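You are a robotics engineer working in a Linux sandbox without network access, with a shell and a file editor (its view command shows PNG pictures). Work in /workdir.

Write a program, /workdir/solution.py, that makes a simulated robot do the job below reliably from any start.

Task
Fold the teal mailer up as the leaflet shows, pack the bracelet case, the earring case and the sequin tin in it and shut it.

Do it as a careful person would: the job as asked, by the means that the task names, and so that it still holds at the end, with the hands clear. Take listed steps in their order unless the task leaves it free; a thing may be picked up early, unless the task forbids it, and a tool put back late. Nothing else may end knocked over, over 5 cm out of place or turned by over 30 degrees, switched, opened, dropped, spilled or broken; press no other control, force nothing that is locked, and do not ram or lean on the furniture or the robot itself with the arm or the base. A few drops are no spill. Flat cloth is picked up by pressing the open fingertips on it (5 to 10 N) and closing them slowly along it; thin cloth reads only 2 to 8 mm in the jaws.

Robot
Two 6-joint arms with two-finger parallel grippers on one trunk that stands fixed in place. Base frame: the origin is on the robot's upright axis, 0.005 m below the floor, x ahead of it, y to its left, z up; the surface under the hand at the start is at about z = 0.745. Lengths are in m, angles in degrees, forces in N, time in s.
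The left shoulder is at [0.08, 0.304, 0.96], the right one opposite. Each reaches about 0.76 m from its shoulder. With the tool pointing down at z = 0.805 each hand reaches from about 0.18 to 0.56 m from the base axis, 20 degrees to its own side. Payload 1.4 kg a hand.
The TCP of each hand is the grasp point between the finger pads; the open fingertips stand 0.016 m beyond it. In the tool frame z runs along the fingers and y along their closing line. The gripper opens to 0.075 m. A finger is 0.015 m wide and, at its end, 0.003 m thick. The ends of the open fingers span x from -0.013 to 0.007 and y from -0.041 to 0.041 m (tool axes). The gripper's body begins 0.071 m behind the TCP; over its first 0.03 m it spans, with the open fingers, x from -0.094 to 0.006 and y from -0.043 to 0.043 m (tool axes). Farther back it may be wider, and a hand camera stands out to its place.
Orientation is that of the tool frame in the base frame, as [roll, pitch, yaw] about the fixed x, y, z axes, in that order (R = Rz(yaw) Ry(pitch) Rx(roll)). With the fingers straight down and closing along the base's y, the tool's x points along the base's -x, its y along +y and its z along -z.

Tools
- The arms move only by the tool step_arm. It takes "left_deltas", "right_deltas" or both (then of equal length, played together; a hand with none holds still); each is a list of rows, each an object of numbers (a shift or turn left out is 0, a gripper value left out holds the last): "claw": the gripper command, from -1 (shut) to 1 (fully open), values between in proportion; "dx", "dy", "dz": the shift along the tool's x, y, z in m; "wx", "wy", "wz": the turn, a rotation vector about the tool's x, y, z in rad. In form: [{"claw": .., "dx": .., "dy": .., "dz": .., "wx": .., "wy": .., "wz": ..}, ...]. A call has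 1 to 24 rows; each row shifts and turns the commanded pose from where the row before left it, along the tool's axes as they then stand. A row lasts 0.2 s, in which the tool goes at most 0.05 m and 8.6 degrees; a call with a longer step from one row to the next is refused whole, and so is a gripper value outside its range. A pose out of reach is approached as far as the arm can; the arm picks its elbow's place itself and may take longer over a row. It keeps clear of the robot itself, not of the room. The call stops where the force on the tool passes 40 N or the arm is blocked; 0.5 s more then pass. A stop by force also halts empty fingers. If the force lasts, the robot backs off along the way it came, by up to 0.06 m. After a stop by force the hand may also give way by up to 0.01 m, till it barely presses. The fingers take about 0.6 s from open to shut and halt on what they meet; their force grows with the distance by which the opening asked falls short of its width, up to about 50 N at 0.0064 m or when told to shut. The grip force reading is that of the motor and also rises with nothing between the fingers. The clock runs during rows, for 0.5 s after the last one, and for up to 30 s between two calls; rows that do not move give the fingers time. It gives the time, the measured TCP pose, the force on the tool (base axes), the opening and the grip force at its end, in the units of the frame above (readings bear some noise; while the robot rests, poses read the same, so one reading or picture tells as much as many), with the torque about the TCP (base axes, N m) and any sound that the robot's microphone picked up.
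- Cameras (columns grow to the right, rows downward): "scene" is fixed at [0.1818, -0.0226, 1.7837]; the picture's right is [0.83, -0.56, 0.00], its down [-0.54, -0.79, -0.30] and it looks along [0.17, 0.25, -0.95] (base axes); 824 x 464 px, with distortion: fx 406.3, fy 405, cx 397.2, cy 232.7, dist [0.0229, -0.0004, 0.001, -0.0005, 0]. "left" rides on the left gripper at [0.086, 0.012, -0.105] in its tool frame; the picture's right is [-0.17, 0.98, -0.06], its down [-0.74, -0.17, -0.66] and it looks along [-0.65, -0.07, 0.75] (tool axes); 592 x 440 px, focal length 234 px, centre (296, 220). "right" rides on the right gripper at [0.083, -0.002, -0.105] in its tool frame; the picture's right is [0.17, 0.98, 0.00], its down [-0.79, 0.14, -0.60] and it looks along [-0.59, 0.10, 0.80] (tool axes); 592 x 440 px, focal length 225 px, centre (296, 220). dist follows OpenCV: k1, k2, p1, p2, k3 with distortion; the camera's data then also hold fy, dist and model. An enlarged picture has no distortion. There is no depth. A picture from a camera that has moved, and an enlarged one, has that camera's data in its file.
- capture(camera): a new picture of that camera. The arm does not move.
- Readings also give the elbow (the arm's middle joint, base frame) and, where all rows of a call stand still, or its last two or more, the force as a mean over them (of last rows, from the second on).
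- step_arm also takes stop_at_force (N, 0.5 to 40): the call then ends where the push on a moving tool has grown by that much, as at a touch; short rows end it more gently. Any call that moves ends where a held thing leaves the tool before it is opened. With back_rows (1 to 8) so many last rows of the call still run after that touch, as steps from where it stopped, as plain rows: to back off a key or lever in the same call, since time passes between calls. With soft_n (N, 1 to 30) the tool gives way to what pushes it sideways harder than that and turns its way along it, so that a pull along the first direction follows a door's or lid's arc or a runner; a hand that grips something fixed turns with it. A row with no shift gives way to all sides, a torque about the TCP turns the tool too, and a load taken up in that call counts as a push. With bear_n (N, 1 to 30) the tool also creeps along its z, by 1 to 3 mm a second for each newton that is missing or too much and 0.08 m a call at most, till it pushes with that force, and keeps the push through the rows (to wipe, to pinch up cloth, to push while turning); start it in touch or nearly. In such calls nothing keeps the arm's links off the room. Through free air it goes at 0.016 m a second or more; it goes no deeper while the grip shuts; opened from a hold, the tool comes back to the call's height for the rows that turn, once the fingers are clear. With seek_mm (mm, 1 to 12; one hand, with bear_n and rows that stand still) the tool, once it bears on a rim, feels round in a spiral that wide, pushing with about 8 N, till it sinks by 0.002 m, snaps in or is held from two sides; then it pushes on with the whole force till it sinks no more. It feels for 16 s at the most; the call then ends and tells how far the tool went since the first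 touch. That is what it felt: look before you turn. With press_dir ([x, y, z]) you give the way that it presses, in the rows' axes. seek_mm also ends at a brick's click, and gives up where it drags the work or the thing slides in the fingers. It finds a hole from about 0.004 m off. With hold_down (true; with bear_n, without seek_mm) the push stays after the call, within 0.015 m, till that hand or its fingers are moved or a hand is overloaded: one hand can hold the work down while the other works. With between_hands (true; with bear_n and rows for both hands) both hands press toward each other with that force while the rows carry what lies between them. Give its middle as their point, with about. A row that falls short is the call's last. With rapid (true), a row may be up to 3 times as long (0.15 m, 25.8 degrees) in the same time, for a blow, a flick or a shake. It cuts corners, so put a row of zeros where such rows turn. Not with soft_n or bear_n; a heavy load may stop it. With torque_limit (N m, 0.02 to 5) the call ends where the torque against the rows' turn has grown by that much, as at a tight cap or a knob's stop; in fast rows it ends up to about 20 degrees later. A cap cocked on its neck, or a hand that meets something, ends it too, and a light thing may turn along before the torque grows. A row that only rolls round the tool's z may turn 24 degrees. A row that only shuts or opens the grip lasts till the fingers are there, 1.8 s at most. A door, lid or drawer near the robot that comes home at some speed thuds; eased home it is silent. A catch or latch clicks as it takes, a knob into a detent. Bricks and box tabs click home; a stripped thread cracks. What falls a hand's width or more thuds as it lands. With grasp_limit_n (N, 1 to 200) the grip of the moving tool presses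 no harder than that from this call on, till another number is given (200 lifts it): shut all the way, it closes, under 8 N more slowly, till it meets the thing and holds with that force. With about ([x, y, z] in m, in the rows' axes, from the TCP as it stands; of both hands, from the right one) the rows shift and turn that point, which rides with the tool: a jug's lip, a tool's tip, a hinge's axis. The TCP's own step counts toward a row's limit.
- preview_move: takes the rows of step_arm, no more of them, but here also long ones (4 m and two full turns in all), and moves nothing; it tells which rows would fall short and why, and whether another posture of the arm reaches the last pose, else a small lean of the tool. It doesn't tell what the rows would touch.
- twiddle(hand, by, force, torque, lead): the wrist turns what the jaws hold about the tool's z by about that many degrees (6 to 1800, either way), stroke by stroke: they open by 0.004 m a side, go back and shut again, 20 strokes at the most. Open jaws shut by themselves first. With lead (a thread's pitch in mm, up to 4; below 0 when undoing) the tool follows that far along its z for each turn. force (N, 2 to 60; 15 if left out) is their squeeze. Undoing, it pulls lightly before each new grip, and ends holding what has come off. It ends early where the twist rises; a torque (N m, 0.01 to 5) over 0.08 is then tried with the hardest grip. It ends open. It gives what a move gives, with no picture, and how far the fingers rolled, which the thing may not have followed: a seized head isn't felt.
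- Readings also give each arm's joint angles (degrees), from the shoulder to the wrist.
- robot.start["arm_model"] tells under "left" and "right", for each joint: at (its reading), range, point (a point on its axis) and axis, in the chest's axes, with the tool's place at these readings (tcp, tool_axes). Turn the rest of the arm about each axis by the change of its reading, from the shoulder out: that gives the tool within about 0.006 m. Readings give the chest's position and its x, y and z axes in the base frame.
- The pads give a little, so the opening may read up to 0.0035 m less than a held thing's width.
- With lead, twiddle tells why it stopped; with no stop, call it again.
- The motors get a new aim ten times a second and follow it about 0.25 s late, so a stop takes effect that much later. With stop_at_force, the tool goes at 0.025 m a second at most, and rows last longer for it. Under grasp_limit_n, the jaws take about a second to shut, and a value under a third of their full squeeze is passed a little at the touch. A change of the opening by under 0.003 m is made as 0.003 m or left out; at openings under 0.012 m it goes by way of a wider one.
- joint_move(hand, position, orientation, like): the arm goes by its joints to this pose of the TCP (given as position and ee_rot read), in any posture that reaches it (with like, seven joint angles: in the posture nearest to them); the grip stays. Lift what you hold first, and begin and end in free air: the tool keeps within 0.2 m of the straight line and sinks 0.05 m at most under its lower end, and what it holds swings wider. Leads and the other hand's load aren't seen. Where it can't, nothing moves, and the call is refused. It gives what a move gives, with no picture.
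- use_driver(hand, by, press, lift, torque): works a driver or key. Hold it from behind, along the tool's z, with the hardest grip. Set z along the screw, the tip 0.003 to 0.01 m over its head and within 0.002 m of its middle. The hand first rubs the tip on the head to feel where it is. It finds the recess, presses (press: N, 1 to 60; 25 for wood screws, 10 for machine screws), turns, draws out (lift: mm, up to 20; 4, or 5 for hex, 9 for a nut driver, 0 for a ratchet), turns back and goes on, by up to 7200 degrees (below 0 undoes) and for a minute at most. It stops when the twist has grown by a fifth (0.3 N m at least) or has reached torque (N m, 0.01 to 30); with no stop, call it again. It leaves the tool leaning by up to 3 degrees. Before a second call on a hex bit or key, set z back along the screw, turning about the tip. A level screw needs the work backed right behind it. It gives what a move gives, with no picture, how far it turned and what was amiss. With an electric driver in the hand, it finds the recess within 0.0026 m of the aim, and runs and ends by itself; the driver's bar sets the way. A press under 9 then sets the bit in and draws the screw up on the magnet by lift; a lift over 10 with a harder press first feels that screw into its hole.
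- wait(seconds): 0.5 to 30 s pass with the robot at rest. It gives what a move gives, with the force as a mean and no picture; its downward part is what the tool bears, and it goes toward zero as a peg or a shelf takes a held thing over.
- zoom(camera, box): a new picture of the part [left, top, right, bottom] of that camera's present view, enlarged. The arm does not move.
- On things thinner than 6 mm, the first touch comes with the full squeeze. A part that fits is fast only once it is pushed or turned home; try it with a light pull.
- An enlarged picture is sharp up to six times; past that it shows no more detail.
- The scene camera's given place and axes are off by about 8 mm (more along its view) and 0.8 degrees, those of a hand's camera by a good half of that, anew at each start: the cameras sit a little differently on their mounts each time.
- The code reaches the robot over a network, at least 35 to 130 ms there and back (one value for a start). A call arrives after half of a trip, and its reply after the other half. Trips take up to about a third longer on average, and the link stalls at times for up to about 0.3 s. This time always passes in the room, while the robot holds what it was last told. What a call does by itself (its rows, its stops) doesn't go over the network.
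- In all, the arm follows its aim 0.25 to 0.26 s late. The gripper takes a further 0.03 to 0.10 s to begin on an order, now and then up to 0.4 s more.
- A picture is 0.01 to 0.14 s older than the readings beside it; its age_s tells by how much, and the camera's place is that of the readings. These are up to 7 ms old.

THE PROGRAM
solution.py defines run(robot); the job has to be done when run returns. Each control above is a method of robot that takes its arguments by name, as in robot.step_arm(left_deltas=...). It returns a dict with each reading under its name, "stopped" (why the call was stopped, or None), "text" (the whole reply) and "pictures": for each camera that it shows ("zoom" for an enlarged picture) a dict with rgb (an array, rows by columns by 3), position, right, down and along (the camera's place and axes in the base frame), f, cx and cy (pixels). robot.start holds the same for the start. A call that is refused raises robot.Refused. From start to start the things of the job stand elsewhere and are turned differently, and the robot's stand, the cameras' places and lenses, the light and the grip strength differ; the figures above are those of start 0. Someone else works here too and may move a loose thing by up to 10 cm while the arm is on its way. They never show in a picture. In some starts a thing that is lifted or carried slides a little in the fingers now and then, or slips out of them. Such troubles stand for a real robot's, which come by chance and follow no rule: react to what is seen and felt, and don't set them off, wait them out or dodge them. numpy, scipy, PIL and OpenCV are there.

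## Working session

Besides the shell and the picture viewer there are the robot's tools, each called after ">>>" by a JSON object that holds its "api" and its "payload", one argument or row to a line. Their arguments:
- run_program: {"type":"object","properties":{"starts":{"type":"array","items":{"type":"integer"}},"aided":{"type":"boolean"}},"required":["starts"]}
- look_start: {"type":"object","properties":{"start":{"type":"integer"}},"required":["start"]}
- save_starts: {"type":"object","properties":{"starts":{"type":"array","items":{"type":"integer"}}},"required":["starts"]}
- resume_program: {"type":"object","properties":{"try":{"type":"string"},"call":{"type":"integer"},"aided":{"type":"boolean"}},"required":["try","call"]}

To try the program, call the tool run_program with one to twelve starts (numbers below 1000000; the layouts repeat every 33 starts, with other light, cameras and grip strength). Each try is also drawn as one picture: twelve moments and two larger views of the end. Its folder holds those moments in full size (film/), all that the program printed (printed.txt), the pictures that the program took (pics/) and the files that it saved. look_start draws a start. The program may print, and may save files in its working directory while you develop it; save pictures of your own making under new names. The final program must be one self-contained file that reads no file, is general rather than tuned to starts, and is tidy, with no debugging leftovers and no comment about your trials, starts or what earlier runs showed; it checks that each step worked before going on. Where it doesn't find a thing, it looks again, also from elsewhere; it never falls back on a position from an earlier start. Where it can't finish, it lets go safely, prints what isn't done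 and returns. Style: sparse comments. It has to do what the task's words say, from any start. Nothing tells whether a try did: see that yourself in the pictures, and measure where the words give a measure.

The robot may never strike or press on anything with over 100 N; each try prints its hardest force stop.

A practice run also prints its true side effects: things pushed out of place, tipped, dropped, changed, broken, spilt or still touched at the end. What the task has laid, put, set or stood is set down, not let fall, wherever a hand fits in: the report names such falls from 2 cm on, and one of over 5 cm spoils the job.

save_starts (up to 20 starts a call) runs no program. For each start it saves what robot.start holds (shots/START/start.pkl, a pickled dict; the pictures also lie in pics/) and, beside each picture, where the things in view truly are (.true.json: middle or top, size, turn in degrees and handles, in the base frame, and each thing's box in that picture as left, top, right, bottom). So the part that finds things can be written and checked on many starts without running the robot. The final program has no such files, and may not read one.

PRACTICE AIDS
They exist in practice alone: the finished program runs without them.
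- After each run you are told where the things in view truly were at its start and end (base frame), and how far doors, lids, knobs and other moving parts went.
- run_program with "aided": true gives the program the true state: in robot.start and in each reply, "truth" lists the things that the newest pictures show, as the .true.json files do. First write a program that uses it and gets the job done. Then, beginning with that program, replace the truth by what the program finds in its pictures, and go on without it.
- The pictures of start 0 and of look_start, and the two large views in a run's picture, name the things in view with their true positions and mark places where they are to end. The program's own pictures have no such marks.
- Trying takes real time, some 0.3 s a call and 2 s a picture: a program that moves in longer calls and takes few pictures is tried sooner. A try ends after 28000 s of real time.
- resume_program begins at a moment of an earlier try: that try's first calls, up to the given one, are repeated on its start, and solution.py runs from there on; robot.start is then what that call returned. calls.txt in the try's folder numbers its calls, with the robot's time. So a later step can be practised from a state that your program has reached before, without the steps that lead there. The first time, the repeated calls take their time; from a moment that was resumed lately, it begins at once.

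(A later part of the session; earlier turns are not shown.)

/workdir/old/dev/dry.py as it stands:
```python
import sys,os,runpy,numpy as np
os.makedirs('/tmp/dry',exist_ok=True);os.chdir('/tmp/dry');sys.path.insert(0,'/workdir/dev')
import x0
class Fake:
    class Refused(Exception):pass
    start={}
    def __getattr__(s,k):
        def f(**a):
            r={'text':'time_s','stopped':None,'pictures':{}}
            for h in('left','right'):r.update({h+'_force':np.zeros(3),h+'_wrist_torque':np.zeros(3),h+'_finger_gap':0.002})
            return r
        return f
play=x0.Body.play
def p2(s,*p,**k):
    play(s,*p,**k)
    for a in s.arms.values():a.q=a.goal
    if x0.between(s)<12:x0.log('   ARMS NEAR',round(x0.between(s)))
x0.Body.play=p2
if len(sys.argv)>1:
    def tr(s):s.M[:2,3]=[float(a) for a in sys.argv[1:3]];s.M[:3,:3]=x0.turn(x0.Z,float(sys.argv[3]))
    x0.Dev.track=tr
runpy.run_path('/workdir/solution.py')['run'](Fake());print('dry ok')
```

```bash
cd /workdir && cat src/d_plan.py
```

```text
# ---------------------------------------------------------------- watching

TABLE = 745
HOME = (410, 110, -90)
FLAT = np.r_[15, 15, 3, np.full(len(HINGES), 0.01)]
DRIFT = np.r_[8, 8, 3, np.full(len(HINGES), 4.0)]
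# The angles at which a side's outer wall, top and inner wall come to rest on their way to being locked.
WALL_STATES = [(0, 0, 22), (42, 0, 18), (40, 45, 16), (45, 45, 42), (51, 45, 68), (89.7, 77, 102.3)]


class Watcher(Body):
    """What the robot knows of the mailer, the things and the room.

    Work on one side of the mailer is described in axes in which that side is the right one.
    """

    def __init__(self, robot):
        super().__init__(robot)
        self.scene = robot.start["pictures"]["scene"]
        self.greys = {name: grey_of(picture) for name, picture in robot.start["pictures"].items()}
        self.scene_error = np.eye(4)
        self.box, self.board, self.room = level(*HOME, TABLE), None, None
        self.angles, self.doubt, self.drift = dict.fromkeys(HINGES, 0.0), FLAT.copy(), DRIFT.copy()
        self.things, self.side, self.right_limit = {}, "right", -300

    @property
    def mirror(self):
        return np.diag([SIGN[self.side], 1.0, 1, 1])

    @property
    def axes(self):
        return self.box @ self.mirror

    def part(self, name):
        return name if name in PANELS else f"{self.side} {name.replace('_', ' ')}"

    def angle(self, name):
        return self.angles[self.part(name)]

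    def spot(self, name, u, v, outside=0.0, **angles):
        """Where a point of the blank, so far off its outer face, gets to with these hinge angles."""
        poses = fold(self.angles | {self.part(hinge): angle for hinge, angle in angles.items()})
        return carry(self.mirror @ poses[NAMES.index(self.part(name))] @ self.mirror, [u, v, -outside])

    def expect(self, doubt, **angles):
        for name, angle in angles.items():
            self.angles[self.part(name)] = angle
            self.doubt[3 + HINGES.index(self.part(name))] = doubt

    def fix(self, **angles):
        """Note creases that can no longer move."""
        self.expect(0.1, **angles)
        self.drift[[3 + HINGES.index(self.part(name)) for name in angles]] = 0.1

    def robot_balls(self, margin):
        return np.vstack([MOUNTS] + [np.c_[arm.balls(arm.q, self.opening(arm)), RADII + margin]
                                     for arm in self.arms.values()])

    def hand_view(self, arm, doubt=(0.5, 0.15)):
        picture = self.robot.capture(camera=arm.name)["pictures"][arm.name]
        return View(picture, arm.tip() @ arm.eye, doubt, self.greys[arm.name], self.robot_balls(2))

    def scene_view(self, points=None, doubt=(2, 0.15)):
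        """A picture from the scene camera, enlarged round the points if any are given."""
        if points is None:
            picture = self.robot.capture(camera="scene")["pictures"]["scene"]
        else:
            pixels = project(self.scene, carry(invert(self.scene_error @ camera_pose(self.scene)), points))
            size = np.array(self.scene["rgb"].shape[1::-1])
            box = np.r_[np.clip(pixels.min(0) - 25, 0, size - 80), np.clip(pixels.max(0) + 25, 80, size)]
            picture = self.robot.zoom(camera="scene", box=box.astype(int).tolist())["pictures"]["zoom"]
        return View(picture, self.scene_error @ camera_pose(picture), doubt, self.greys["scene"],
                    self.robot_balls(4 + doubt[0]))

    def look(self, *arms, unsure=(), around=0):
        """Find the mailer's pose and folds anew, trusting the first hand's camera the most.

        For hinges that may stand at any angle, the hands first get out of the scene camera's way.
        """
        views = [self.hand_view(arm, doubt) for arm, doubt in zip(arms, [(0.5, 0.15), (1.5, 0.4)])]
        if unsure:
            self.stand_clear(*arms)
        area = carry(self.box, skin(self.angles))[:, None] + around * COMPASS[::3]
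        views.append(self.scene_view(area.reshape(-1, 3)))
        fit = self.explain(views, unsure, 90 if around else 40)
        if fit.share < 0.45:
            raise Trouble("the mailer is not where it was")
        self.box, self.angles, self.doubt = fit.box, fit.angles, fit.doubt
        return fit

    def explain(self, views, unsure, span):
        """The best fit, trying other places for the mailer and other angles for hinges that look wrong."""
        doubt = np.hypot(self.doubt, self.drift)
        best = Fit(views, self.box, self.angles, doubt)
        rough = find_mailer(views[-1], self.box, self.angles, place_of(self.box)[2] + np.arange(-span, span + 1, 5))
        if rough is not None and np.any(apart(rough, best.box) > [8, 5]):
            best = max(best, Fit(views, rough, self.angles, doubt), key=lambda fit: fit.score)
        steady = (self.drift[3:] < 1) | (np.array([*self.angles.values()]) < 12)
        urge = np.where(np.isin(HINGES, [*map(self.part, unsure)]), 1000.0, -1000 * steady)
        for _ in range(len(unsure) + 2):
            index = np.argmax(best.suspicion + urge)
            if best.suspicion[index] + urge[index] < 12:
                break
            hinge, urge[index] = HINGES[index], -1000
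            states = [[angle] for angle in range(-15, 111, 25) if abs(angle - best.angles[hinge]) > 10]
            if hinge.endswith("outer"):
                states = WALL_STATES
            doubt[3 + index:3 + index + len(states[0])] = 10
            rivals = [Fit(views, best.box, best.angles | dict(zip(HINGES[index:], state)), doubt) for state in states]
            best = max(best, *rivals, key=lambda fit: fit.score - abs(fit.angles[hinge] - self.angles[hinge]) / 25)
        return best


# ---------------------------------------------------------------- planning

HAND = slice(2 * len(FINGER) + len(PALM))
LINKS = slice(HAND.stop, None)
HAUL, NEVER = 4, 1e4
STARTED = 20
STRIDES = 0.2 * length(np.moveaxis(np.indices((3, 3, 3)) - 1, 0, -1) * [0.5, 1, 1])


def lack(room, wanted):
    return np.maximum(wanted - room, 0) ** 2


def clearance(tree, points, radii=0):
    return np.minimum(tree.query(points, distance_upper_bound=100)[0], 100) - radii


def spacing(balls, others):
    """The free room round each ball of one arm up to the other arm."""
    return (length(balls[..., None, :] - others[..., None, :, :]) - RADII).min(-1) - RADII


class Planner(Watcher):
    """Free ways for the arms, and places for the mailer at which they can work on it."""

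    def __init__(self, robot):
        super().__init__(robot)
        self.chance = np.random.default_rng(0)
        self.chosen, self.failed = None, []

    def path(self, arm):
        return Path(arm, self.axes)

    def hazard(self, arm, postures, card, bulk):
        other = self.other(arm)
        balls = arm.balls(postures, max(arm.gap, 40))
        radii = RADII + bulk * (RADII == RADII[0])
        room = np.min([clearance(card, balls, radii), clearance(self.room.obstacles, balls, radii),
                       balls[..., 2] - radii - self.box[2, 3], balls[..., 1] - radii - self.right_limit + 100,
                       spacing(balls, other.balls(other.goal, other.gap))], 0)
        return lack(room, 32).max(-1) + 10 * lack(arm.ease(arm.tip(postures)), 3)

    def travel(self, arm, pose, gap=None, bulk=0):
        """Take the hand to a pose in the base frame, round whatever is in the way."""
        end = arm.solve(pose)
        card = cKDTree(carry(self.box, skin(self.angles)))
        route = np.linspace(arm.goal, end, 4)
        lifted = [[arm.goal, *(arm.inverse(moved(stop, z=lift)) for stop in (arm.tip(arm.goal), pose)), end]
                  for lift in (40, 80, 130)]
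        routes = np.array([route, *lifted])
        for spread in (25, 20, 15, 10, 6, 4, 0):
            routes[:, 1:3] = np.clip(routes[:, 1:3], *arm.limits.T)
            postures = np.linspace(routes[:, :-1], routes[:, 1:], 7, axis=2).reshape(len(routes), -1, 6)
            steps = length(np.diff(arm.balls(postures, OPEN), axis=1)).max(-1)
            hazard = self.hazard(arm, postures, card, bulk)
            route = routes[np.argmin((steps * (20 + hazard[:, 1:] + hazard[:, :-1])).sum(1))]
            if hazard[0].max() <= hazard[0, [0, -1]].max() + 1 and spread == 25:
                break
            scatter = self.chance.normal(size=(40, 4, 6)) * self.chance.random((40, 4, 1)) * [[0], [1], [1], [0]]
            routes = np.array([route, *(route + spread * scatter)])
        self.play(Path(arm).swing(route[1]).swing(route[2], gap).swing(end))

    def rest(self, arm):
        point = np.array([290, 560 if arm is self.left else max(self.right_limit, -450), self.box[2, 3] + 235])
        return frame(attitude(arm.bearing(point) + 180), point)

    def park(self, arm):
        if apart(arm.tip(arm.goal), self.rest(arm))[0] > 20:
            self.travel(arm, self.rest(arm))

    def stand_clear(self, *first):
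        for arm in dict.fromkeys([*first, self.left, self.right]):
            self.park(arm)

    def crowding(self, boxes):
        """What speaks against the mailer lying at these poses."""
        close = lack(clearance(self.room.obstacles, carry(boxes, skin(self.angles)[::2])), 20).sum(-1) / 25
        return close + lack(self.room.depth(carry(boxes, OUTLINES[0])), 5).max(-1) / 60

    def strain(self, plan, boxes):
        """How near to its limits a plan takes the arms. To press on the table, they aim nearer to the body."""
        eases = [arm.ease(boxes[..., None, :, :] @ poses, 22 * (poses[:, 2, 3:] < 3)).min(-1)
                 for arm, poses in plan.items()]
        return sum(lack(ease, 5) / 2 + lack(ease, 18) / 120 + 5 * lack(ease, -1) for ease in eases)

    def risk(self, plan, boxes):
        """How near a plan takes the arms to the table's edge, the room, the mailer and each other."""
        card, total, bodies = cKDTree(skin(self.angles)), 0, []
        for arm, poses in plan.items():
            tips = boxes[:, None] @ poses
            balls = arm.balls(arm.inverse(tips), 40)
            links = (balls[:, :, LINKS] - boxes[:, None, None, :3, 3]) @ boxes[:, None, :3, :3]
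            total += (lack(self.room.depth(tips[..., :3, 3]), 55) * (poses[:, 2, 3] < 3)).max(1) / 15
            total += lack(clearance(self.room.obstacles, balls, RADII), 15).max((1, 2)) / 8
            total += lack(clearance(card, links, RADII[LINKS]), 6).max((1, 2)) / 12
            bodies.append(balls)
        if len(bodies) == 2:
            worker, holder = bodies[0], bodies[1][:, :1]
            total += lack(np.minimum(spacing(worker, holder), spacing(holder, worker))[..., LINKS], 15).max((1, 2)) / 12
        return total

    def grips(self):
        """The ways to move the mailer, each with its plan, its cost, and whether it can turn it."""
        grips = []
        if self.angles["back"] < 40:
            ways = product(self.arms.values(), (-130, 0, 130), range(0, 360, 45))
            grips += [(partial(self.drag, arm, pose), {arm: np.array([pose, backed(pose, 50)])}, 3, False)
                      for arm, u, camera in ways for pose in [frame(attitude(camera), (u, 0, 2))]]
        if self.angles["front"] >= STARTED:
            ways = product(self.arms.values(), (-40, 40), (0, 180), (0, -12, 12, -24, 24))
            grips += [(partial(self.tow, arm, way), {arm: self.front_keys(*way)}, abs(way[2]) / 12, True)
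                      for arm, *way in ways]
        return grips

    def haulage(self, yaw):
        """Places for the mailer, the cost of getting to each, and a function that gives the first move there."""
        here, grips = place_of(self.box), self.grips()
        yaw = here[2] + wrap(yaw - here[2])
        spans = [at + step * np.arange(min((low - at) // step, -1), max((high - at) // step, 1) + 1) for at, step, low, high
                 in zip(here, (16, 36, 9), (290, -100, yaw - 70), (540, 440, yaw + 70))]
        places = np.stack(np.meshgrid(*spans, indexing="ij"), -1)
        boxes = level(*np.moveaxis(places, -1, 0), self.box[2, 3])
        strain = np.array([extra + self.strain(plan, boxes) + NEVER * (not turns) * (places[..., 2] != here[2])
                           for _, plan, extra, turns in grips])
        toll = (strain + self.crowding(boxes)) / 6 + np.maximum(strain - 12, 0)
        held, free = np.full(strain.shape, NEVER), NEVER * np.any(places != here, -1)
        for _ in range(36):
            held = np.minimum(grey_erosion(held, structure=-STRIDES[None]) + toll, free + strain + HAUL)
            free = np.minimum(free, held.min(0))

        def first_move(goal):
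            route = [np.unravel_index(length(places - goal).argmin(), free.shape)]
            grip = held.argmin(0)[route[0]]
            costs = np.pad(held[grip], 1, constant_values=np.inf)
            while held[grip][route[-1]] < (free + strain[grip] + HAUL)[route[-1]]:
                near = costs[tuple(slice(i, i + 3) for i in route[-1])] + STRIDES + NEVER * (STRIDES == 0)
                route.append(tuple(np.add(route[-1], np.unravel_index(near.argmin(), near.shape)) - 1))
            if free[route[-1]] > 0:
                return first_move(places[route[-1]])
            return partial(grips[grip][0], np.array([boxes[node] for node in route[::-1]]))

        return places[free > 0], free[free > 0], first_move

    def rate(self, plan, variants, home, places, fares=0):
        """The best pair of a place and a variant: its cost, the variant's index, and the place."""
        boxes = level(*places.T, self.box[2, 3])
        askew = np.abs(wrap(places[:, 2] - home[2]))
        away = (length(places[:, :2] - home[:2]) / 200) ** 2 + (askew / 40) ** 2 + lack(-askew, -55) / 10
        cost = fares + away + self.crowding(boxes)
        fair = np.argsort(cost)[:1500]
        choices = []
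        for index, (extra, self.side, *arguments) in enumerate(variants):
            poses = {arm: placed(self.mirror, np.array(keys)) for arm, keys in plan(*arguments).items()}
            total = extra + 2 * self.failed.count(index) + cost[fair] + self.strain(poses, boxes[fair])
            few = np.argsort(total)[:80]
            total = total[few] + self.risk(poses, boxes[fair[few]])
            choices.append((total.min(), index, places[fair[few[total.argmin()]]]))
        return min(choices)

    def station(self, plan, variants, home=HOME, moves=8):
        """Choose among the variants of a step, first moving the mailer where that helps.

        A variant is its cost, its side and the plan's arguments. The plan gives each arm's key poses.
        """
        for move in range(moves + 1):
            staying, self.chosen, _ = self.rate(plan, variants, home, place_of(self.box)[None])
            cost = worth = staying - 2 - move
            if worth > HAUL + 1 and move < moves:
                *ways, first_move = self.haulage(home[2])
                cost, _, place = self.rate(plan, variants, home, *ways)
            _, self.side, *arguments = variants[self.chosen]
            self.report(staying, cost, [first_move(place)] if cost < worth else [], arguments)
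            if cost >= worth:
                return arguments
            self.side = "right"
            first_move(place)()

    def report(self, *_):
        pass

    def approach(self, *aims):
        """Bring each hand to its pose and opening."""
        arms = [arm for arm, _, _ in aims]
        self.park(self.other(arms[0]))
        for arm, pose, gap in aims:
            self.travel(arm, placed(self.axes, pose), gap)
        self.confirm(*arms)

    def confirm(self, *arms):
        """See that the mailer still lies as it did."""
        before = self.box
        self.look(*arms)
        if np.any(apart(before, self.box) > [15, 8]):
            raise Trouble("the mailer has moved")

    def clamp(self, path, force):
        """Play a path, shut the jaws, and make sure that they hold card."""
        self.play(path.jaws(0), grasp_limit_n=force)
        if self.opening(path.arm) > 5:
            self.play(Path(path.arm).stay(5))
        if not 1 < self.opening(path.arm) < 8:
            raise Trouble("the jaws missed the card")

    def follow(self, arm, poses, **options):
        for pose in poses:
            self.steer(self.path(arm).line(pose, **{"rows": 2} | options), tries=1)

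    def press_on(self, arm, pose, force):
        self.play(self.path(arm).line(moved(pose, z=8), 10).line(pose, 3).stay().stay(4, force=-force * Z))

    def lift_off(self, arm, height=80):
        self.play(self.path(arm).unload().back(12, rows=2).shift(z=height))

    def drag(self, arm, pose, boxes, force=11):
        """Slide the flat blank under the open fingertips. They slip on it, and so have to go farther."""
        self.approach((arm, moved(pose, z=50), OPEN))
        self.press_on(arm, pose, force)
        farther = frame(origin=np.outer([0.15, 0.3, 0.45], (boxes[-1] - boxes[0])[:3, 3])) @ boxes[-1]
        route, path = [*boxes, *farther[arm.ease(farther @ pose) > 3]], Path(arm)
        for before, after in zip(route, route[1:]):
            path.line(after @ pose, 12, force=force * (0.5 * unit((after - before)[:3, 3]) - Z))
        self.play(path)
        self.play(Path(arm).line(arm.tip(), rows=3, force=-force * Z).shift(z=3, rows=3, relax=True).shift(z=60))
        self.box = boxes[-1]
        self.doubt[:3] = 15, 15, 8
        self.look(arm, around=40)

    @property
    def front_slope(self):
        """The angle at which the front wall is held. It would slide out of jaws that close much more askew."""
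        return min(self.angles["front"] + 32, 62) if self.angles["front"] < 62 else 90

    def on_front(self, u, camera, lean, angle=None):
        """The pose in which the jaws hold the front wall by its faces."""
        slope = self.front_slope
        reach = 41 if slope < 90 else 37
        point = turn(X, -(angle or slope)) @ [u, -reach, 0] - 61.5 * Y
        return frame(turn(X, 90 - slope) @ attitude(camera, lean), point)

    def over_front(self, *way):
        return backed(self.on_front(*way, self.angles["front"]), 50)

    def front_keys(self, *way):
        return np.array([self.on_front(*way), self.on_front(*way, self.angles["front"]), self.over_front(*way)])

    def around_front(self, *way):
        """The pose from which the jaws close on the front wall, and the room that it takes up between them."""
        wall, slope = self.angles["front"], self.front_slope
        slack = 22 * sin(slope - wall)
        return moved(self.on_front(*way, wall), 0, -sin(slope) * slack / 2, 1.5 - cos(slope) * slack / 2), slack

    def take_front(self, arm, *way):
        around, slack = self.around_front(*way)
        self.steer(self.path(arm).line(backed(around, 34), 12), within=1.5)
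        self.play(self.path(arm).line(around, 7))
        self.clamp(self.path(arm).stay(gap=slack + 3).line(self.on_front(*way), rows=5, gap=0), 30)

    def leave_front(self, arm, *way):
        path = self.path(arm).unload(2).line(self.around_front(*way)[0], rows=4, gap=32)
        self.play(path.stay().back(50), grasp_limit_n=200)

    def tow(self, arm, way, boxes):
        """Slide the mailer by its front wall."""
        self.approach((arm, self.over_front(*way), 32))
        self.take_front(arm, *way)
        held, path = moved(self.on_front(*way), z=1), Path(arm)
        for before, after in zip(boxes, boxes[1:]):
            path.line(after @ held, 12, rows=1 + int(apart(before, after)[1] / 4))
        # A wall that springs back far pushes the mailer away as the jaws open.
        beyond = boxes[-1] @ moved(held, y=-10)
        if self.front_slope < 90 and arm.ease(beyond) > 0:
            path.line(beyond)
        try:
            self.steer(path)
        finally:
            self.box = level(*place_of(arm.tip() @ invert(held)), self.box[2, 3])
            self.doubt[:3] = 12, 12, 6
        self.leave_front(arm, *way)
        self.look(arm)
```

```bash
cd /workdir && cat src/a_arm.py src/b_model.py
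```

```text
"""Fold a roll-end mailer, pack three things in it and shut it. Lengths are in mm, angles in degrees."""
from contextlib import suppress
from functools import partial
from itertools import product

import cv2
import numpy as np
from scipy.ndimage import grey_erosion
from scipy.optimize import least_squares
from scipy.spatial import cKDTree
from scipy.spatial.distance import cdist
from scipy.spatial.transform import Rotation

METRE = 1000.0
X, Y, Z = np.eye(3)
SIGN = {"left": -1, "right": 1}


class Trouble(Exception):
    """A step did not work."""


class Slipped(Trouble):
    """What the jaws held has left them."""


# ---------------------------------------------------------------- geometry

def sin(degrees):
    return np.sin(np.radians(degrees))


def cos(degrees):
    return np.cos(np.radians(degrees))


def length(vectors):
    return np.linalg.norm(vectors, axis=-1)


def unit(vectors):
    vectors = np.asarray(vectors, float)
    return vectors / np.maximum(length(vectors)[..., None], 1e-12)


def heading(vector):
    return np.degrees(np.arctan2(vector[1], vector[0]))


def wrap(degrees):
    return (degrees + 180) % 360 - 180


def spin(vector):
    return cv2.Rodrigues(np.asarray(vector, float))[0]


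def turn(axis, degrees):
    """Rotation matrices about one axis, for one angle or an array of them."""
    x, y, z = axis
    cross = np.array([[0, -z, y], [z, 0, -x], [-y, x, 0]])
    degrees = np.asarray(degrees, float)[..., None, None]
    return np.eye(3) + sin(degrees) * cross + (1 - cos(degrees)) * (cross @ cross)


def rotvec(matrix):
    return Rotation.from_matrix(matrix).as_rotvec()


def frame(rotation=np.eye(3), origin=(0, 0, 0)):
    pose = np.zeros(np.broadcast_shapes(np.shape(rotation)[:-2], np.shape(origin)[:-1]) + (4, 4))
    pose[..., :3, :3], pose[..., :3, 3], pose[..., 3, 3] = rotation, origin, 1
    return pose


def invert(pose):
    return frame(pose[:3, :3].T, -pose[:3, :3].T @ pose[:3, 3])


def carry(pose, points):
    points = np.asarray(points, float)
    if points.ndim == 1:
        return pose[..., :3, :3] @ points + pose[..., :3, 3]
    return points @ np.swapaxes(pose[..., :3, :3], -1, -2) + pose[..., None, :3, 3]


def about(point, rotation):
    return frame(rotation, point - rotation @ point)


def moved(pose, x=0.0, y=0.0, z=0.0):
    return frame(origin=(x, y, z)) @ pose


def level(x, y, yaw, z=0.0):
    return frame(turn(Z, yaw), np.stack(np.broadcast_arrays(x, y, z), -1))


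def place_of(pose):
    return np.r_[pose[:2, 3], heading(pose[:, 0])]


def nudge(change):
    """A small change of pose, given as a shift and a turn."""
    return frame(spin(np.radians(change[3:])), change[:3])


def backed(pose, distance):
    return pose @ frame(origin=-distance * Z)


def blend(a, b, share):
    step = rotvec(a[:3, :3].T @ b[:3, :3]) * share
    return frame(a[:3, :3] @ spin(step), a[:3, 3] + (b[:3, 3] - a[:3, 3]) * share)


def apart(a, b):
    """Distance and angle between two poses."""
    angle = length(rotvec(a[:3, :3].T @ b[:3, :3]))
    return np.array([length(a[:3, 3] - b[:3, 3]), np.degrees(angle)])


def attitude(camera_side, lean_x=0.0, lean_y=0.0):
    """Fingers down, camera toward that heading, wrist leaning toward x and y."""
    return spin(np.radians([-lean_y, lean_x, 0.0])) @ turn(Z, camera_side) @ turn(X, 180)


def straddle(point, rotation, gap, toward):
    """The pose with one fingertip at the point and the other one on the given side of it."""
    jaws = rotation[:, 1]
    return frame(rotation, point + jaws * np.sign(jaws @ toward) * gap / 2)


def placed(axes, poses):
    """Poses of a hand, given in axes that may be mirrored."""
    return axes @ poses @ np.diag([1, np.sign(np.linalg.det(axes).sum()), 1, 1])


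def camera_pose(picture):
    axes = np.c_[picture["right"], picture["down"], picture["along"]]
    return frame(spin(rotvec(axes)), METRE * np.array(picture["position"]))


# --------------------------------------------------------------------- arm

JOINTS = [0, 1, 3, 4, 5, 6]
TIP = frame(origin=(-1, 0, 16))
OPEN, NARROW = 75.0, 3.0
WRIST, WRIST_LINK = np.array([-43.0, 0, -182]), 74.0
PLAY = np.array([0.28, 0.7, 0.65, 0.5, 0.48, 0.4])
STIFFNESS = np.radians([80, 80, 85, 14, 11, 11]) * METRE
LEAD = np.array([6, 6, 6, 14, 14, 8])
# Balls as x, y, z and radius: those that the robot keeps off its body, then the hand's real shape.
GUARD = np.array([[-4, 36, -20, 40], [-4, -36, -20, 40], [-7, 48, -72, 44], [-7, -48, -72, 44],
                  [-80, 49, -79, 43], [-80, -49, -79, 43], [-52, 0, -135, 61], [-44, 0, -217, 55],
                  [89, 5, -137, 38]])
FINGER = np.array([[0, 2, -4, 5], [-3, 3, -15, 8], [-8, 5, -28, 12], [-4, 9, -45, 12], [-28, 8, -45, 12],
                   [-6, 14, -68, 17], [-35, 14, -65, 16], [-58, 14, -66, 16], [-82, 14, -73, 16]])
PALM = np.array([[-15, 28, -92, 21], [-15, -28, -92, 21], [-75, 28, -92, 21], [-75, -28, -92, 21],
                 [-44, 0, -122, 38], [-44, 0, -178, 55], [98, 5, -131, 27], [25, 0, -135, 14], [55, 0, -135, 14]])
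RADII = np.r_[FINGER[:, 3], FINGER[:, 3], PALM[:, 3], 42, 55, [42] * 4, [45] * 3]


class Arm:
    """Kinematics of one arm, as read from its motors and as it truly stands."""

    def __init__(self, name, start):
        model = start["arm_model"][name]
        chest = np.array(start["chest position"])
        self.name, self.sign = name, SIGN[name]
        self.home = np.array(model["at"])[JOINTS]
        self.limits = np.array(model["range"], float)[JOINTS] + [3, -3]
        self.limits[2, 0] = 22
        self.points = METRE * (np.array(model["point"])[JOINTS] + chest)
        self.axes = unit(np.array(model["axis"])[JOINTS])
        self.tool = frame(spin(rotvec(np.array(model["tool_axes"]).T)), METRE * (model["tcp"] + chest))
        self.home_shape = self.shape(self.tool @ TIP)
        self.sense = np.sign(self.shape(self.chain(self.home + 0.5)[0] @ TIP) - self.home_shape)
        self.offset = np.zeros(6)
        self.sag = np.array([0, -1.43, 0, -1.15, 0, 0]) / METRE
        read = Rotation.from_euler("xyz", start[name + "_ee_rot"], degrees=True).as_matrix()
        read = frame(read, METRE * np.array(start[name + "_position"]))
        self.eye = invert(read @ TIP) @ camera_pose(start["pictures"][name])
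        self.q, self.goal = self.home.copy(), self.home.copy()
        self.slack, self.load = np.zeros(6), np.zeros(9)
        self.command, self.gap = self.tool.copy(), OPEN

    def chain(self, q):
        """The TCP's pose and each joint's point and axis."""
        pose, points, axes = frame(origin=np.zeros(q.shape[:-1] + (3,))), [], []
        for i, (point, axis) in enumerate(zip(self.points, self.axes)):
            points.append(carry(pose, point))
            axes.append(pose[..., :3, :3] @ axis)
            pose = pose @ about(point, turn(axis, q[..., i] - self.home[i]))
        return pose @ self.tool, np.stack(points, -2), np.stack(axes, -2)

    def tip(self, q=None):
        """The true pose of the point between the fingertips."""
        q = self.q if q is None else q
        _, points, axes = self.chain(q)
        lever = points[..., 5:, :] - points
        droop = self.sag * (axes[..., 0] * lever[..., 1] - axes[..., 1] * lever[..., 0])
        return self.chain(q + self.offset + droop)[0] @ TIP

    def balls(self, q, gap):
        """The middles of the balls that stand for the whole arm."""
        pose, points, axes = self.chain(q + self.offset)
        finger = FINGER[:, :3] + gap / 2 * Y
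        hand = carry(pose @ TIP, np.vstack([finger, finger * [1, -1, 1], PALM[:, :3]]))
        shoulder, elbow, wrist = (points[..., i:i + 1, :] for i in (1, 2, 3))
        outward = axes[..., 4:5, :] * np.sign(self.axes[4] @ (self.points[4] - self.points[0]))
        motor = carry(pose @ TIP, [WRIST]) + 55 * outward
        share = np.arange(5)[:, None] / 4
        return np.concatenate([hand, motor, wrist + share * (elbow - wrist),
                               elbow + share[1:4] * (shoulder - elbow)], -2)

    def bearing(self, point):
        return heading(point - self.points[0])

    def shape(self, poses):
        """The six angles that the arm's links make for these fingertip poses."""
        upper, fore = length(np.diff(self.points[1:4], axis=0))
        reach = carry(poses, WRIST) - self.points[0]
        base = np.arctan2(reach[..., 1], reach[..., 0])
        out = np.stack([np.cos(base), np.sin(base), 0 * base], -1)
        aside = np.cross(Z, out)
        x, y, z = np.moveaxis(poses[..., :3, :3], -1, 0)
        pitch = np.arctan2((z * out).sum(-1), -z[..., 2])
        shoulder = self.points[1] - self.points[0]
        ahead = (reach * out).sum(-1) - length(shoulder[:2]) - WRIST_LINK * np.sin(pitch)
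        above = reach[..., 2] - shoulder[2] + WRIST_LINK * np.cos(pitch)
        elbow = np.arccos(np.clip((ahead ** 2 + above ** 2 - upper ** 2 - fore ** 2) / (2 * upper * fore), -1, 1))
        rise = np.arctan2(above, ahead) + np.arctan2(fore * np.sin(elbow), upper + fore * np.cos(elbow))
        x, y, z = ((axis * aside).sum(-1) for axis in (x, y, z))
        angles = [base, rise, elbow, rise - elbow - pitch, np.arcsin(z.clip(-1, 1)), np.arctan2(x, y)]
        return np.degrees(np.stack(angles, -1))

    def inverse(self, poses):
        return self.home + self.sense * (self.shape(poses) - self.home_shape) - self.offset

    def eased(self, pose):
        """The pose, leant about the fingertips as far as it takes to bring it within reach."""
        aside = unit(np.cross(Z, pose[:3, 3] - self.points[0]))
        leans = np.arange(-20, 21)
        poses = frame(turn(aside, leans) @ pose[:3, :3], pose[:3, 3])
        return poses[np.argmax(np.minimum(self.ease(poses), 0) - np.abs(leans) / 4)]

    def solve(self, pose):
        """Joint readings at which the fingertips truly have this pose, or nearly so at a joint's end."""
        if self.ease(pose) < 0:
            pose = self.eased(pose)
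            if self.ease(pose) < -8:
                raise Trouble(f"the {self.name} hand cannot reach {pose[:3, 3].round().tolist()}")
        q = wanted = self.inverse(pose)
        for _ in range(2):
            q = q + wanted - self.inverse(self.tip(q))
        return np.clip(q, *self.limits.T)

    @staticmethod
    def leeway(poses, margin=0):
        """How far the hand stays from the robot's body, with an added margin to the beam in front of it."""
        x, y, z = np.moveaxis(carry(poses, GUARD[:, :3]), -1, 0)
        beam = length(np.maximum(np.stack([x - 140 - margin, np.abs(z - 823) - 25, np.abs(y) - 420], -1), 0))
        mount = np.hypot(np.maximum(np.hypot(x - 60, np.abs(y) - 300) - 40, 0), np.maximum(z - 970, 0))
        return (np.minimum(np.minimum(beam, mount), np.hypot(x, y)) - GUARD[:, 3]).min(-1)

    def ease(self, poses, margin=0):
        """How far poses stay from the joints' ends (degrees), from full stretch and from the robot's body (mm)."""
        q = self.inverse(poses)
        joints = np.minimum(q - self.limits[:, 0], self.limits[:, 1] - q).min(-1)
        elbow = q[..., 2] - self.limits[2, 0]
        return np.min([joints, elbow * (elbow + 16) / 80, self.leeway(poses, margin) - 8], 0)

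    def take_up(self, motion):
        """Note against which side of its friction each joint has to be driven."""
        self.slack = np.clip(self.slack + motion / 0.12, -1, 1)

    def order(self, q, load):
        """The pose to command so that the soft joints settle at q.

        The load is the force to exert, followed by a learnt lead for each joint.
        """
        self.take_up(q - self.goal)
        self.goal, self.load = q, load
        now, points, axes = self.chain(q)
        torque = np.cross(axes, (now @ TIP)[:3, 3] - points) @ load[:3]
        margin = np.array([2.5, 2.5, 6, 2.5, 2.5, 2.5])
        aims = q + np.outer(np.linspace(1, 0, 9), PLAY * self.slack + torque / STIFFNESS + load[3:])
        poses = self.chain(np.clip(aims, self.limits[:, 0] - margin, self.limits[:, 1] + margin))[0]
        return poses[np.argmax(np.minimum(self.leeway(poses @ TIP), 0))]

    def row(self, pose, gap):
        step = invert(self.command) @ pose
        self.command, self.gap = pose, gap
        values = np.r_[step[:3, 3] / METRE, rotvec(step[:3, :3]), np.clip(2 * gap / OPEN - 1, -1, 1)]
        return dict(zip(("dx", "dy", "dz", "wx", "wy", "wz", "claw"), values.round(8).tolist()))


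class Path:
    """Planned rows of one arm, each as joint readings, load and opening. Its aims are given in some axes."""

    def __init__(self, arm, axes=np.eye(4)):
        self.arm, self.axes, self.rows = arm, axes, []
        self.q, self.load, self.gap = arm.goal, arm.load, arm.gap

    @property
    def pose(self):
        return placed(invert(self.axes), self.arm.tip(self.q))

    def add(self, postures, force=None, gap=None, relax=False):
        load = np.zeros(9) if relax else self.load.copy()
        if force is not None:
            load[:3] = self.axes[:3, :3] @ force
        gap = self.gap if gap is None else gap
        for i, q in enumerate(postures, 1):
            self.rows.append((q, self.load + (load - self.load) * i / len(postures), gap))
        self.q, self.load, self.gap = postures[-1], load, gap
        return self

    def line(self, pose, step=20, rows=1, **options):
        begin = self.pose
        count = max(rows, int(np.ceil(max(apart(begin, pose) / [step, 7.5]))))
        poses = [placed(self.axes, blend(begin, pose, i / count)) for i in range(1, count + 1)]
        return self.add([self.arm.solve(pose) for pose in poses], **options)

    def shift(self, x=0.0, y=0.0, z=0.0, **options):
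        return self.line(moved(self.pose, x, y, z), **options)

    def back(self, distance, **options):
        return self.line(backed(self.pose, distance), **options)

    def stay(self, rows=1, **options):
        return self.add([self.q] * rows, **options)

    def jaws(self, gap):
        """Stand still till the jaws have this opening or meet something."""
        return self.stay().stay(2, gap=gap)

    def unload(self, rows=3):
        """Stop pushing, where the hand has really got to."""
        return self.add(list(np.linspace(self.q, self.arm.q, rows + 1)[1:]), relax=True)

    def swing(self, end, gap=None):
        """Go by the joints, through free air."""
        marks = self.arm.tip(np.linspace(self.q, end, 7))
        spans = np.array([apart(a, b) for a, b in zip(marks, marks[1:])]) / [32, 6.8]
        count = max(1, int(np.ceil(6 * spans.max())))
        return self.add(list(np.linspace(self.q, end, count + 1)[1:]), gap=gap, relax=True)


class Body:
    """Both arms, and the calls that move them."""

    def __init__(self, robot):
        self.robot = robot
        self.arms = {name: Arm(name, robot.start) for name in SIGN}
        self.left, self.right = self.arms["left"], self.arms["right"]
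        self.reply = robot.start
        self.clicked = False
        self.settle(self.left)
        self.settle(self.right)

    def other(self, arm):
        return self.left if arm is self.right else self.right

    def opening(self, arm):
        return METRE * self.reply[arm.name + "_finger_gap"]

    def note(self, reply):
        self.reply = reply
        self.clicked |= "click" in reply["text"]
        for name, arm in self.arms.items():
            arm.q = np.array(reply[name + "_joint angles"])[JOINTS]

    def settle(self, arm):
        """Make the commanded pose known again: it becomes the present one."""
        pose = arm.chain(arm.q)[0]
        angles = Rotation.from_matrix(pose[:3, :3]).as_euler("xyz", degrees=True)
        with suppress(self.robot.Refused):
            self.note(self.robot.joint_move(hand=arm.name, position=(pose[:3, 3] / METRE).tolist(),
                                            orientation=angles.tolist()))
        arm.command, arm.goal = pose, arm.q.copy()
        arm.slack, arm.load = np.zeros(6), np.zeros(9)

    def play(self, path, **options):
        arm, rows = path.arm, []
        for q, load, gap in path.rows:
            begin, end = arm.command, arm.order(q, load)
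            parts = int(max(apart(begin, end) / [49, 8.5])) + 1
            rows += [arm.row(blend(begin, end, k / parts), gap) for k in range(1, parts + 1)]
        for first in range(0, len(rows), 24):
            try:
                self.note(self.robot.step_arm(**{arm.name + "_deltas": rows[first:first + 24]}, **options))
                fault = self.reply["stopped"] or "out of reach" in self.reply["text"] and "an arm fell short"
            except self.robot.Refused as refusal:
                fault = str(refusal)
            if fault:
                self.settle(self.left)
                self.settle(self.right)
                raise (Slipped if "left the tool" in fault else Trouble)(fault)

    def steer(self, path, within=3.0, tries=2, gain=0.8, **options):
        """Play the path, then lead each joint by what it lags behind. Gives the distance still missing."""
        arm = path.arm
        for _ in range(tries):
            self.play(path, **options)
            arm.load = np.r_[arm.load[:3], np.clip(arm.load[3:] + gain * (arm.goal - arm.q), -LEAD, LEAD)]
            arm.take_up(arm.goal - arm.q)
            miss = apart(arm.tip(), arm.tip(arm.goal))[0]
            if miss < within:
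                break
            path = Path(arm).stay()
        return miss


# ------------------------------------------------------------------ mailer
# Its axes: u to its right, v toward the lid, z up; the origin lies in the middle of the floor's card.

HALF_CARD = 1.3


def mirrored(half):
    return half + [(-u, v) for u, v in reversed(half)]


def cut_panels():
    """Each panel of the blank: its parent, its hinge's place and outward way, and its outline in mm."""
    panels = {
        "floor": (None, 0, X, mirrored([(98.2, -61.5), (98.2, 61.5)])),
        "front": ("floor", 61.5, -Y, mirrored([(4, -114.8), (9, -119.5), (10.3, -124.5), (95.3, -124.5),
                                               (95.3, -61.5)])),
        "back": ("floor", 61.5, Y, mirrored([(95.3, 61.5), (95.3, 124.5)])),
        "lid": ("back", 124.5, Y, mirrored([(87.3, 124.5), (87.3, 243.9)])),
        "tuck": ("lid", 243.9, Y, mirrored([(82.5, 243.9), (82.5, 276), (81.3, 284), (77, 291.5),
                                            (69, 297.7), (59, 300)])),
    }
    ear = [(95.3, 65), (149, 65), (153, 69), (153, 107), (128.5, 120.5), (95.3, 122.5)]
    wing = [(87.3, 127), (96, 128.5), (105, 133), (113, 139), (123, 149.5), (141, 177.5), (141, 218),
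            (87.3, 236.5)]
    for side, sign in (("left", -1), ("right", 1)):
        for name, parent, place, outline in (
                ("front ear", "front", 95.3, [(u, -v) for u, v in reversed(ear)]),
                ("back ear", "back", 95.3, ear),
                ("wing", "lid", 87.3, wing),
                ("outer", "floor", 98.2, [(98.2, -62.8), (161.2, -62.8), (161.2, 62.8), (98.2, 62.8)]),
                ("top", side + " outer", 161.2, [(161.2, -59), (168, -59), (168, 59), (161.2, 59)]),
                ("inner", side + " top", 168, [(168, -58.7), (230, -56), (230, 56), (168, 58.7)])):
            panels[f"{side} {name}"] = (parent, place, sign * X, [(sign * u, v) for u, v in outline][::sign])
    return panels


PANELS = cut_panels()
NAMES = list(PANELS)
HINGES = NAMES[1:]
OUTLINES = [np.pad(np.array(outline, float), ((0, 0), (0, 1))) for *_, outline in PANELS.values()]


def draw_blank():
    """A map of the flat blank that gives each panel's index, at two cells a mm."""
    cells = np.full((1280, 1280), -1, np.int16)
    for index, outline in enumerate(OUTLINES):
        cv2.fillPoly(cells, [np.int32(2 * outline[:, :2] + 640.5)], index)
    return cells


BLANK = draw_blank()


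def panel_at(points):
    cells = np.clip(2 * points[..., :2] + 640.5, 0, 1279).astype(int)
    return BLANK[cells[..., 1], cells[..., 0]]


def trace_edges(spacing=5):
    """Points along the panels' outlines, their outward directions and their panels."""
    points, outward, owners = [], [], []
    for index, outline in enumerate(OUTLINES):
        for a, b in zip(outline, np.roll(outline, -1, 0)):
            count = int(length(b - a) / spacing)
            points += [a + (b - a) * (i + 0.5) / count for i in range(count)]
            outward += [np.cross(unit(b - a), Z)] * count
            owners += [index] * count
    return np.array(points), np.array(outward), np.array(owners)


def lineage(name):
    return [name] + lineage(PANELS[name][0]) if name else []


EDGE, EDGE_OUT, EDGE_PANEL = trace_edges()
EDGE_NEIGHBOUR = panel_at(EDGE + EDGE_OUT)
HANGS_ON = np.array([[hinge in lineage(name) for hinge in HINGES] for name in NAMES])
SKIN = np.vstack([(EDGE - EDGE_OUT)[::4], np.mgrid[-220:221:20, -115:300:20, :1].reshape(3, -1).T])
SKIN = SKIN[panel_at(SKIN) >= 0]


def fold(angles):
    """The pose of each panel in the mailer's axes for these hinge angles."""
    poses = {}
    for name, (parent, place, outward, _) in PANELS.items():
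        hinge = about(place * outward, turn(np.cross(outward, Z), angles.get(name, 0.0)))
        poses[name] = poses[parent] @ hinge if parent else np.eye(4)
    return np.array(list(poses.values()))


def each(matrices, vectors):
    return (matrices[:, :3, :3] @ vectors[..., None])[..., 0]


def skin(angles):
    """Points all over the folded card."""
    poses = fold(angles)[panel_at(SKIN)]
    return each(poses, SKIN) + poses[:, :3, 3]


def cast(panels, origin, rays):
    """How far each ray goes till it meets a panel."""
    starts = each(panels.swapaxes(1, 2), origin - panels[:, :3, 3])[:, None]
    ways = rays @ panels[:, :3, :3]
    distance = -starts[..., 2] / (ways[..., 2] + 1e-9)
    met = panel_at(starts + distance[..., None] * ways) == np.arange(len(panels))[:, None]
    return np.where(met & (distance > 0), distance, np.inf).min(0)
```

```bash
cd /workdir && cat dev/go.sh dev/dd.sh; echo ----; cat dev/dry.py; echo ----; cat dev/s.py; echo ---; cat dev/bd.py; ls dev
```

```text
#!/bin/bash
echo "import sys;sys.path.insert(0,'/workdir/dev');import w
def run(robot): w.main(robot,$1)" > /workdir/solution.py
cd /workdir;(python3 dev/dry.py a "$1" & python3 dev/dry.py b "$2"; wait) | grep -v ^While
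python3 - <<'P'
import re,os;V=os.environ.get('V')
for d in 'ab':
    t=open(f'/tmp/dry{d}/log.txt').read().replace("'","").replace(', ',',').replace('left','L').replace('right','R')
    for blk in t.split('=== ')[1:]:
        o=''
        for st in re.split(r'\n(?=\[\d+\])',blk):
            L=st.split('\n');x=[]
            for l in L[1:]:
                l=' '.join(l.split())
                if l.startswith('station'):
                    if '>' in l:
                        if V or int(l.split()[1].split('>')[1])>20:x.append(l[8:])
                    elif int(l.split()[1])>15:x.append(l[8:])
                elif l.startswith('travel'):
                    v=[int(k) for k in re.findall(r'-?\d+',l)]
                    if min(v)<-6:x.append(f'T{l[7]}{min(v)}@{v.index(min(v))}/{len(v)-1}')
                elif l and not l.startswith(('STOP','DONE')):x.append(l.replace('crowd,strain,risk',''))
            if x or not o:o+=(L[0].split()[0] if o else L[0])+' '+' '.join(x)+' '
        print(o+'\n')
P
----
import sys,os
os.makedirs(f'/tmp/dry{sys.argv[1]}',exist_ok=True);os.chdir(f'/tmp/dry{sys.argv[1]}');sys.path.insert(0,'/workdir/dev')
from w import *
LAY=pickle.load(open('/workdir/dev/lay.pkl','rb'))
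EDGES={7:(245,.03),23:(268,.16),26:(175,-.08),6:(181,.01),11:(208,-.04),8:(169,-.09)}
class Fake:
    class Refused(Exception):pass
    def __init__(s,n):s.start=pickle.load(open(f'/workdir/shots/{n}/start.pkl','rb'));s.n=n
    def __getattr__(s,k):return lambda **a:dict(s.start,text='time_s',stopped=None)
class Dry(Dev):
    DUMP=False
    def save(s):pass
    def report_grip(s,*a):pass
    def note(s,r):
        s.reply=r;s.clicked=True
        for a in s.arms.values():a.q=a.goal
    def opening(s,a):return 45 if 14<=s.step<=16 and a is s.packer and s.picking else 2.6 if a.gap==0 else a.gap+5*(2<=s.step<6)
    picking=False;step=0
    def bring(s,arm,name):
        s.picking=True;log('  grasp',arm.name[0],'%d,%d'%s.grasp(arm,name)[::2]);super().bring(arm,name);s.things[name]=s.box;s.picking=False
    def note_thing(s,*a):return True
    def note_board(s,*a):pass
    def scene_view(s,*a):pass
    hand_view=scene_view
    def survey(s):
        n=s.robot._r.n;T=LAY[n];t=T['teal mailer'];s.box=level(*np.array(t['centre'][:2])*1e3,t['yaw'],t['centre'][2]*1e3)
        v=View(s.scene,camera_pose(s.scene),(10,.8),s.greys['scene'],s.robot_balls(14));f=Fit([v],s.box,s.angles,FLAT);v.pose=s.box@invert(f.box)@f.cameras[0]
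        for k in THINGS:s.things[k]=level(*np.array(T[k]['centre'][:2])*1e3,T[k]['yaw'],s.box[2,3]+8)
        P=np.array([p[:3,3] for p in s.things.values()])
        Room.front_edge=staticmethod((lambda *a:EDGES[n]) if n in EDGES else FE)
        s.surveyed=True;b=T.get('order board');B=level(*np.array(b['centre'][:2])*1e3,b['yaw']+90,s.box[2,3]+4) if b else find_board(v,s.things,s.box[2,3]+4)
        s.board=s.board_home=B@level(0,0,180*(carry(invert(B),s.box[:3,3])[1]<0));s.room=Room([v],s.box,s.board,s.things)
        s.right_limit=min([-300]+list(P[:,1]-130));log('  box',place_of(s.box).astype(int))
    def look(s,*a,**k):
        if 14<s.angles['front']<25:s.angles['front']=25
    def travel(s,arm,pose,gap=None,bulk=0):
        s.Q=[];super().travel(arm,pose,gap,bulk);h=np.sqrt(s.hazard(arm,np.array(s.Q),cKDTree(carry(s.box,skin(s.angles))),bulk))
        if h.max()>24:log('  travel',arm.name,(32-h).astype(int))
    def play(s,path,**k):s.Q=[q for q,_,_ in path.rows];super().play(path,**k)
FE=Room.front_edge
class Win(Dry):
    def station(s,plan,variants,home=HOME):
        s.room.obstacles=cKDTree([[0,0,0]]);s.room.edge=(100,0)
        if s.step not in eval(sys.argv[3]):
            P=s.chance.normal(home,(50,80,30),(300,3));_,p,s.side,A=s.rate(plan,variants,home,P);s.box=level(*p,s.box[2,3]);return A
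        for p in eval(sys.argv[4]):
            c,_,s.side,A=s.rate(plan,variants,p,np.array([p],float));B=level(*p,s.box[2,3]);o=f'@{p} {c:.0f} {[getattr(a,"name",a) for a in A if np.ndim(a)==0 and not callable(a)]}';W=[];card=cKDTree(carry(B,skin(s.angles)))
            for a,k in plan(*A).items():
                K=B@placed(s.mirror,np.array(k));q=a.inverse(K);m=np.c_[q-a.limits[:,0],a.limits[:,1]-q];e=a.ease(K);W.append(a.balls(q,40))
                o+=' '+a.name[0]+':'+' '.join(f'k{i}={e[i]:.0f}'+('body' if e[i]<m[i].min() else 'bsepyr'[m[i].argmin()%6]+'-+'[m[i].argmin()//6]) for i in range(len(K)) if e[i]<5)
                x=clearance(card,W[-1],RADII)[:,LINKS];o+=f' card{x.min():.0f}@{x.min(1).argmin()},{x.min(0).argmin()}'*int(x.min()<10)
            if len(W)==2:x=np.minimum(spacing(W[0],W[1][:1]),spacing(W[1][:1],W[0]));o+=f' arms{x[:,LINKS].min():.0f}@{x[:,LINKS].min(1).argmin()} hands{x[:,HAND].min():.0f}'
            log(o)
        P=np.mgrid[320:521:20,0:321:80,home[2]//10*10-90:home[2]+91:5].reshape(3,-1).T.astype(float);B=level(*P.T,s.box[2,3]);C=np.full(len(P),99.)
        for extra,s.side,*A in variants:
            K={a:placed(s.mirror,np.array(k)) for a,k in plan(*A).items()};c=extra+s.strain(K,B);k=(c<8)&(c<C)
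            if k.any():C[k]=np.minimum(C[k],c[k]+s.risk(K,B[k]))
        o=''
        for y in range(0,321,80):
            Q=P[(P[:,1]==y)&(C<8)]
            if len(Q):o+=f' y{y}: {len(Q)} x%d-%d a%d..%d |'%(*np.percentile(Q[:,0],[0,100]),*np.percentile(Q[:,2],[0,100]))
        log(o);s.box=B[C.argmin()];_,_,s.side,A=s.rate(plan,variants,home,P[[C.argmin()]]);return A
    def travel(s,arm,pose,gap=None,bulk=0):arm.q=arm.goal=arm.solve(pose);arm.command=arm.chain(arm.q)[0]
for n in eval(sys.argv[2]):log('=== start',n);main(Fake(n),cls=Win if sys.argv[1]=='w' else Dry)
----
"""s.py N | run ids: one-paragraph summaries"""
import sys,glob,re
A=sys.argv[1:];D=sorted(glob.glob('/workdir/runs/*/'))
D=D[-int(A[0]):] if len(A[0])<3 else [d for d in D if d.split('/')[-2][:3] in A]
K={1:'F',2:'Li',3:'Ri',4:'T',5:'B',6:'F',7:'Rbe',8:'Rfe',9:'Lbe',10:'Lfe',11:'Rt',12:'Lt',16:'Rw',17:'Lw',18:'T',19:'L'}
K={k+1:v for k,v in K.items()}
for d in D:
    o=d.split('/')[-2]+':'
    for st in re.split(r'\n(?=\[\d+\])',open(d+'log.txt').read()):
        L=st.split('\n');m=re.match(r'\[(\d+)\]',L[0])
        if not m:continue
        i=int(m[1]);x=[];v=None
        for l in L[1:]+['  station']:
            l=l.strip()
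            if l.startswith('station'):
                if v and run:x.append(v)
                v=None;run='>' not in l
                if not run:x.append('>')
            elif l.startswith(('TROUBLE','FAIL')):
                x.append('!'+re.sub(r"^TROUBLE |Trouble|\('|'\)|the ",'',l.rsplit(' ',1)[0])[:50]+'@'+'<'.join([f.split(':')[0] for f in l.split()[-1].split('<') if f.split(':')[0] not in('play','steer','follow','attempt','clamp','confirm')][:2])+'!');run=False
            elif l.startswith(('DONE','STOPPED')):x.append(l)
            elif l.startswith('probe'):pass
            elif 'tilt' in l:x.append(re.sub(r'\.\d*','',l[l.index('['):]).replace(' tilt 0',''))
            elif 'click' in l:x.append('clk')
            elif 'leant on' in l:x.append('lean'+re.search(r'(\d+) N',l)[1])
            elif '!!' in l and i>5:x.append('('+l.split('!!')[1][1:40]+')')
            m=re.search(rf' {K.get(i)}=(-?\d+)',l)
            if m:v=m[1]
        if x:o+=f' [{i}]'+' '.join(x)
    print(' '.join(o.split()),'\n')
---
"""bd.py run: when things truly moved"""
import sys,glob,pickle,numpy as np
for r in sys.argv[1:]:
  last={};o=r
  for f in sorted(glob.glob(f'/workdir/runs/{r}/*_[0-9][0-9][0-9][0-9].pkl'),key=lambda f:f[-8:]):
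    D=pickle.load(open(f,'rb'))
    for n,t in D['truth'].items():
        if 'mailer' in n or 'centre' not in t:continue
        p=np.r_[np.array(t['centre'][:2])*1e3,t.get('yaw',0)]
        if n not in last:last[n]=p
        if np.abs(p-last[n])[:2].max()>(5 if n=='order board' else 25) and(D['step']<14 or n=='order board'):o+=f" [{D['step']}]#{int(f[-8:-4])} {n[:5]}"+'%+d%+d/%+d'%tuple(p-last[n]);last[n]=p
  print(o)
__pycache__
a.png
all.sh
an2.py
an3.py
an4.py
an5.py
an6.py
an7.py
an8.py
b.png
bd.py
cal.pkl
clear.py
clr.py
col.py
d.sh
dd.sh
devkit.py
dry.py
e1.py
e2.py
e3.py
e4.py
ed.py
f1.py
f2.py
f3.py
f4.py
geo.py
go.sh
jl.py
kin.py
l.sh
lag.py
last.sh
lay.pkl
lib.py
lib0.py
lib1.py
m0.png
m1.png
m2.png
mont.py
off.py
rect.png
rect.py
rp.sh
s.py
s_move.py
st.sh
summ.py
t1.py
t2.py
t3.py
t4.py
t5.py
ta.py
top.py
tr.sh
tt.py
tv.py
v2.py
vis.py
vs.py
vs2.py
vt.py
vx.py
w.py
why.py
win.sh
x0.py
x1.py
x2.py
```

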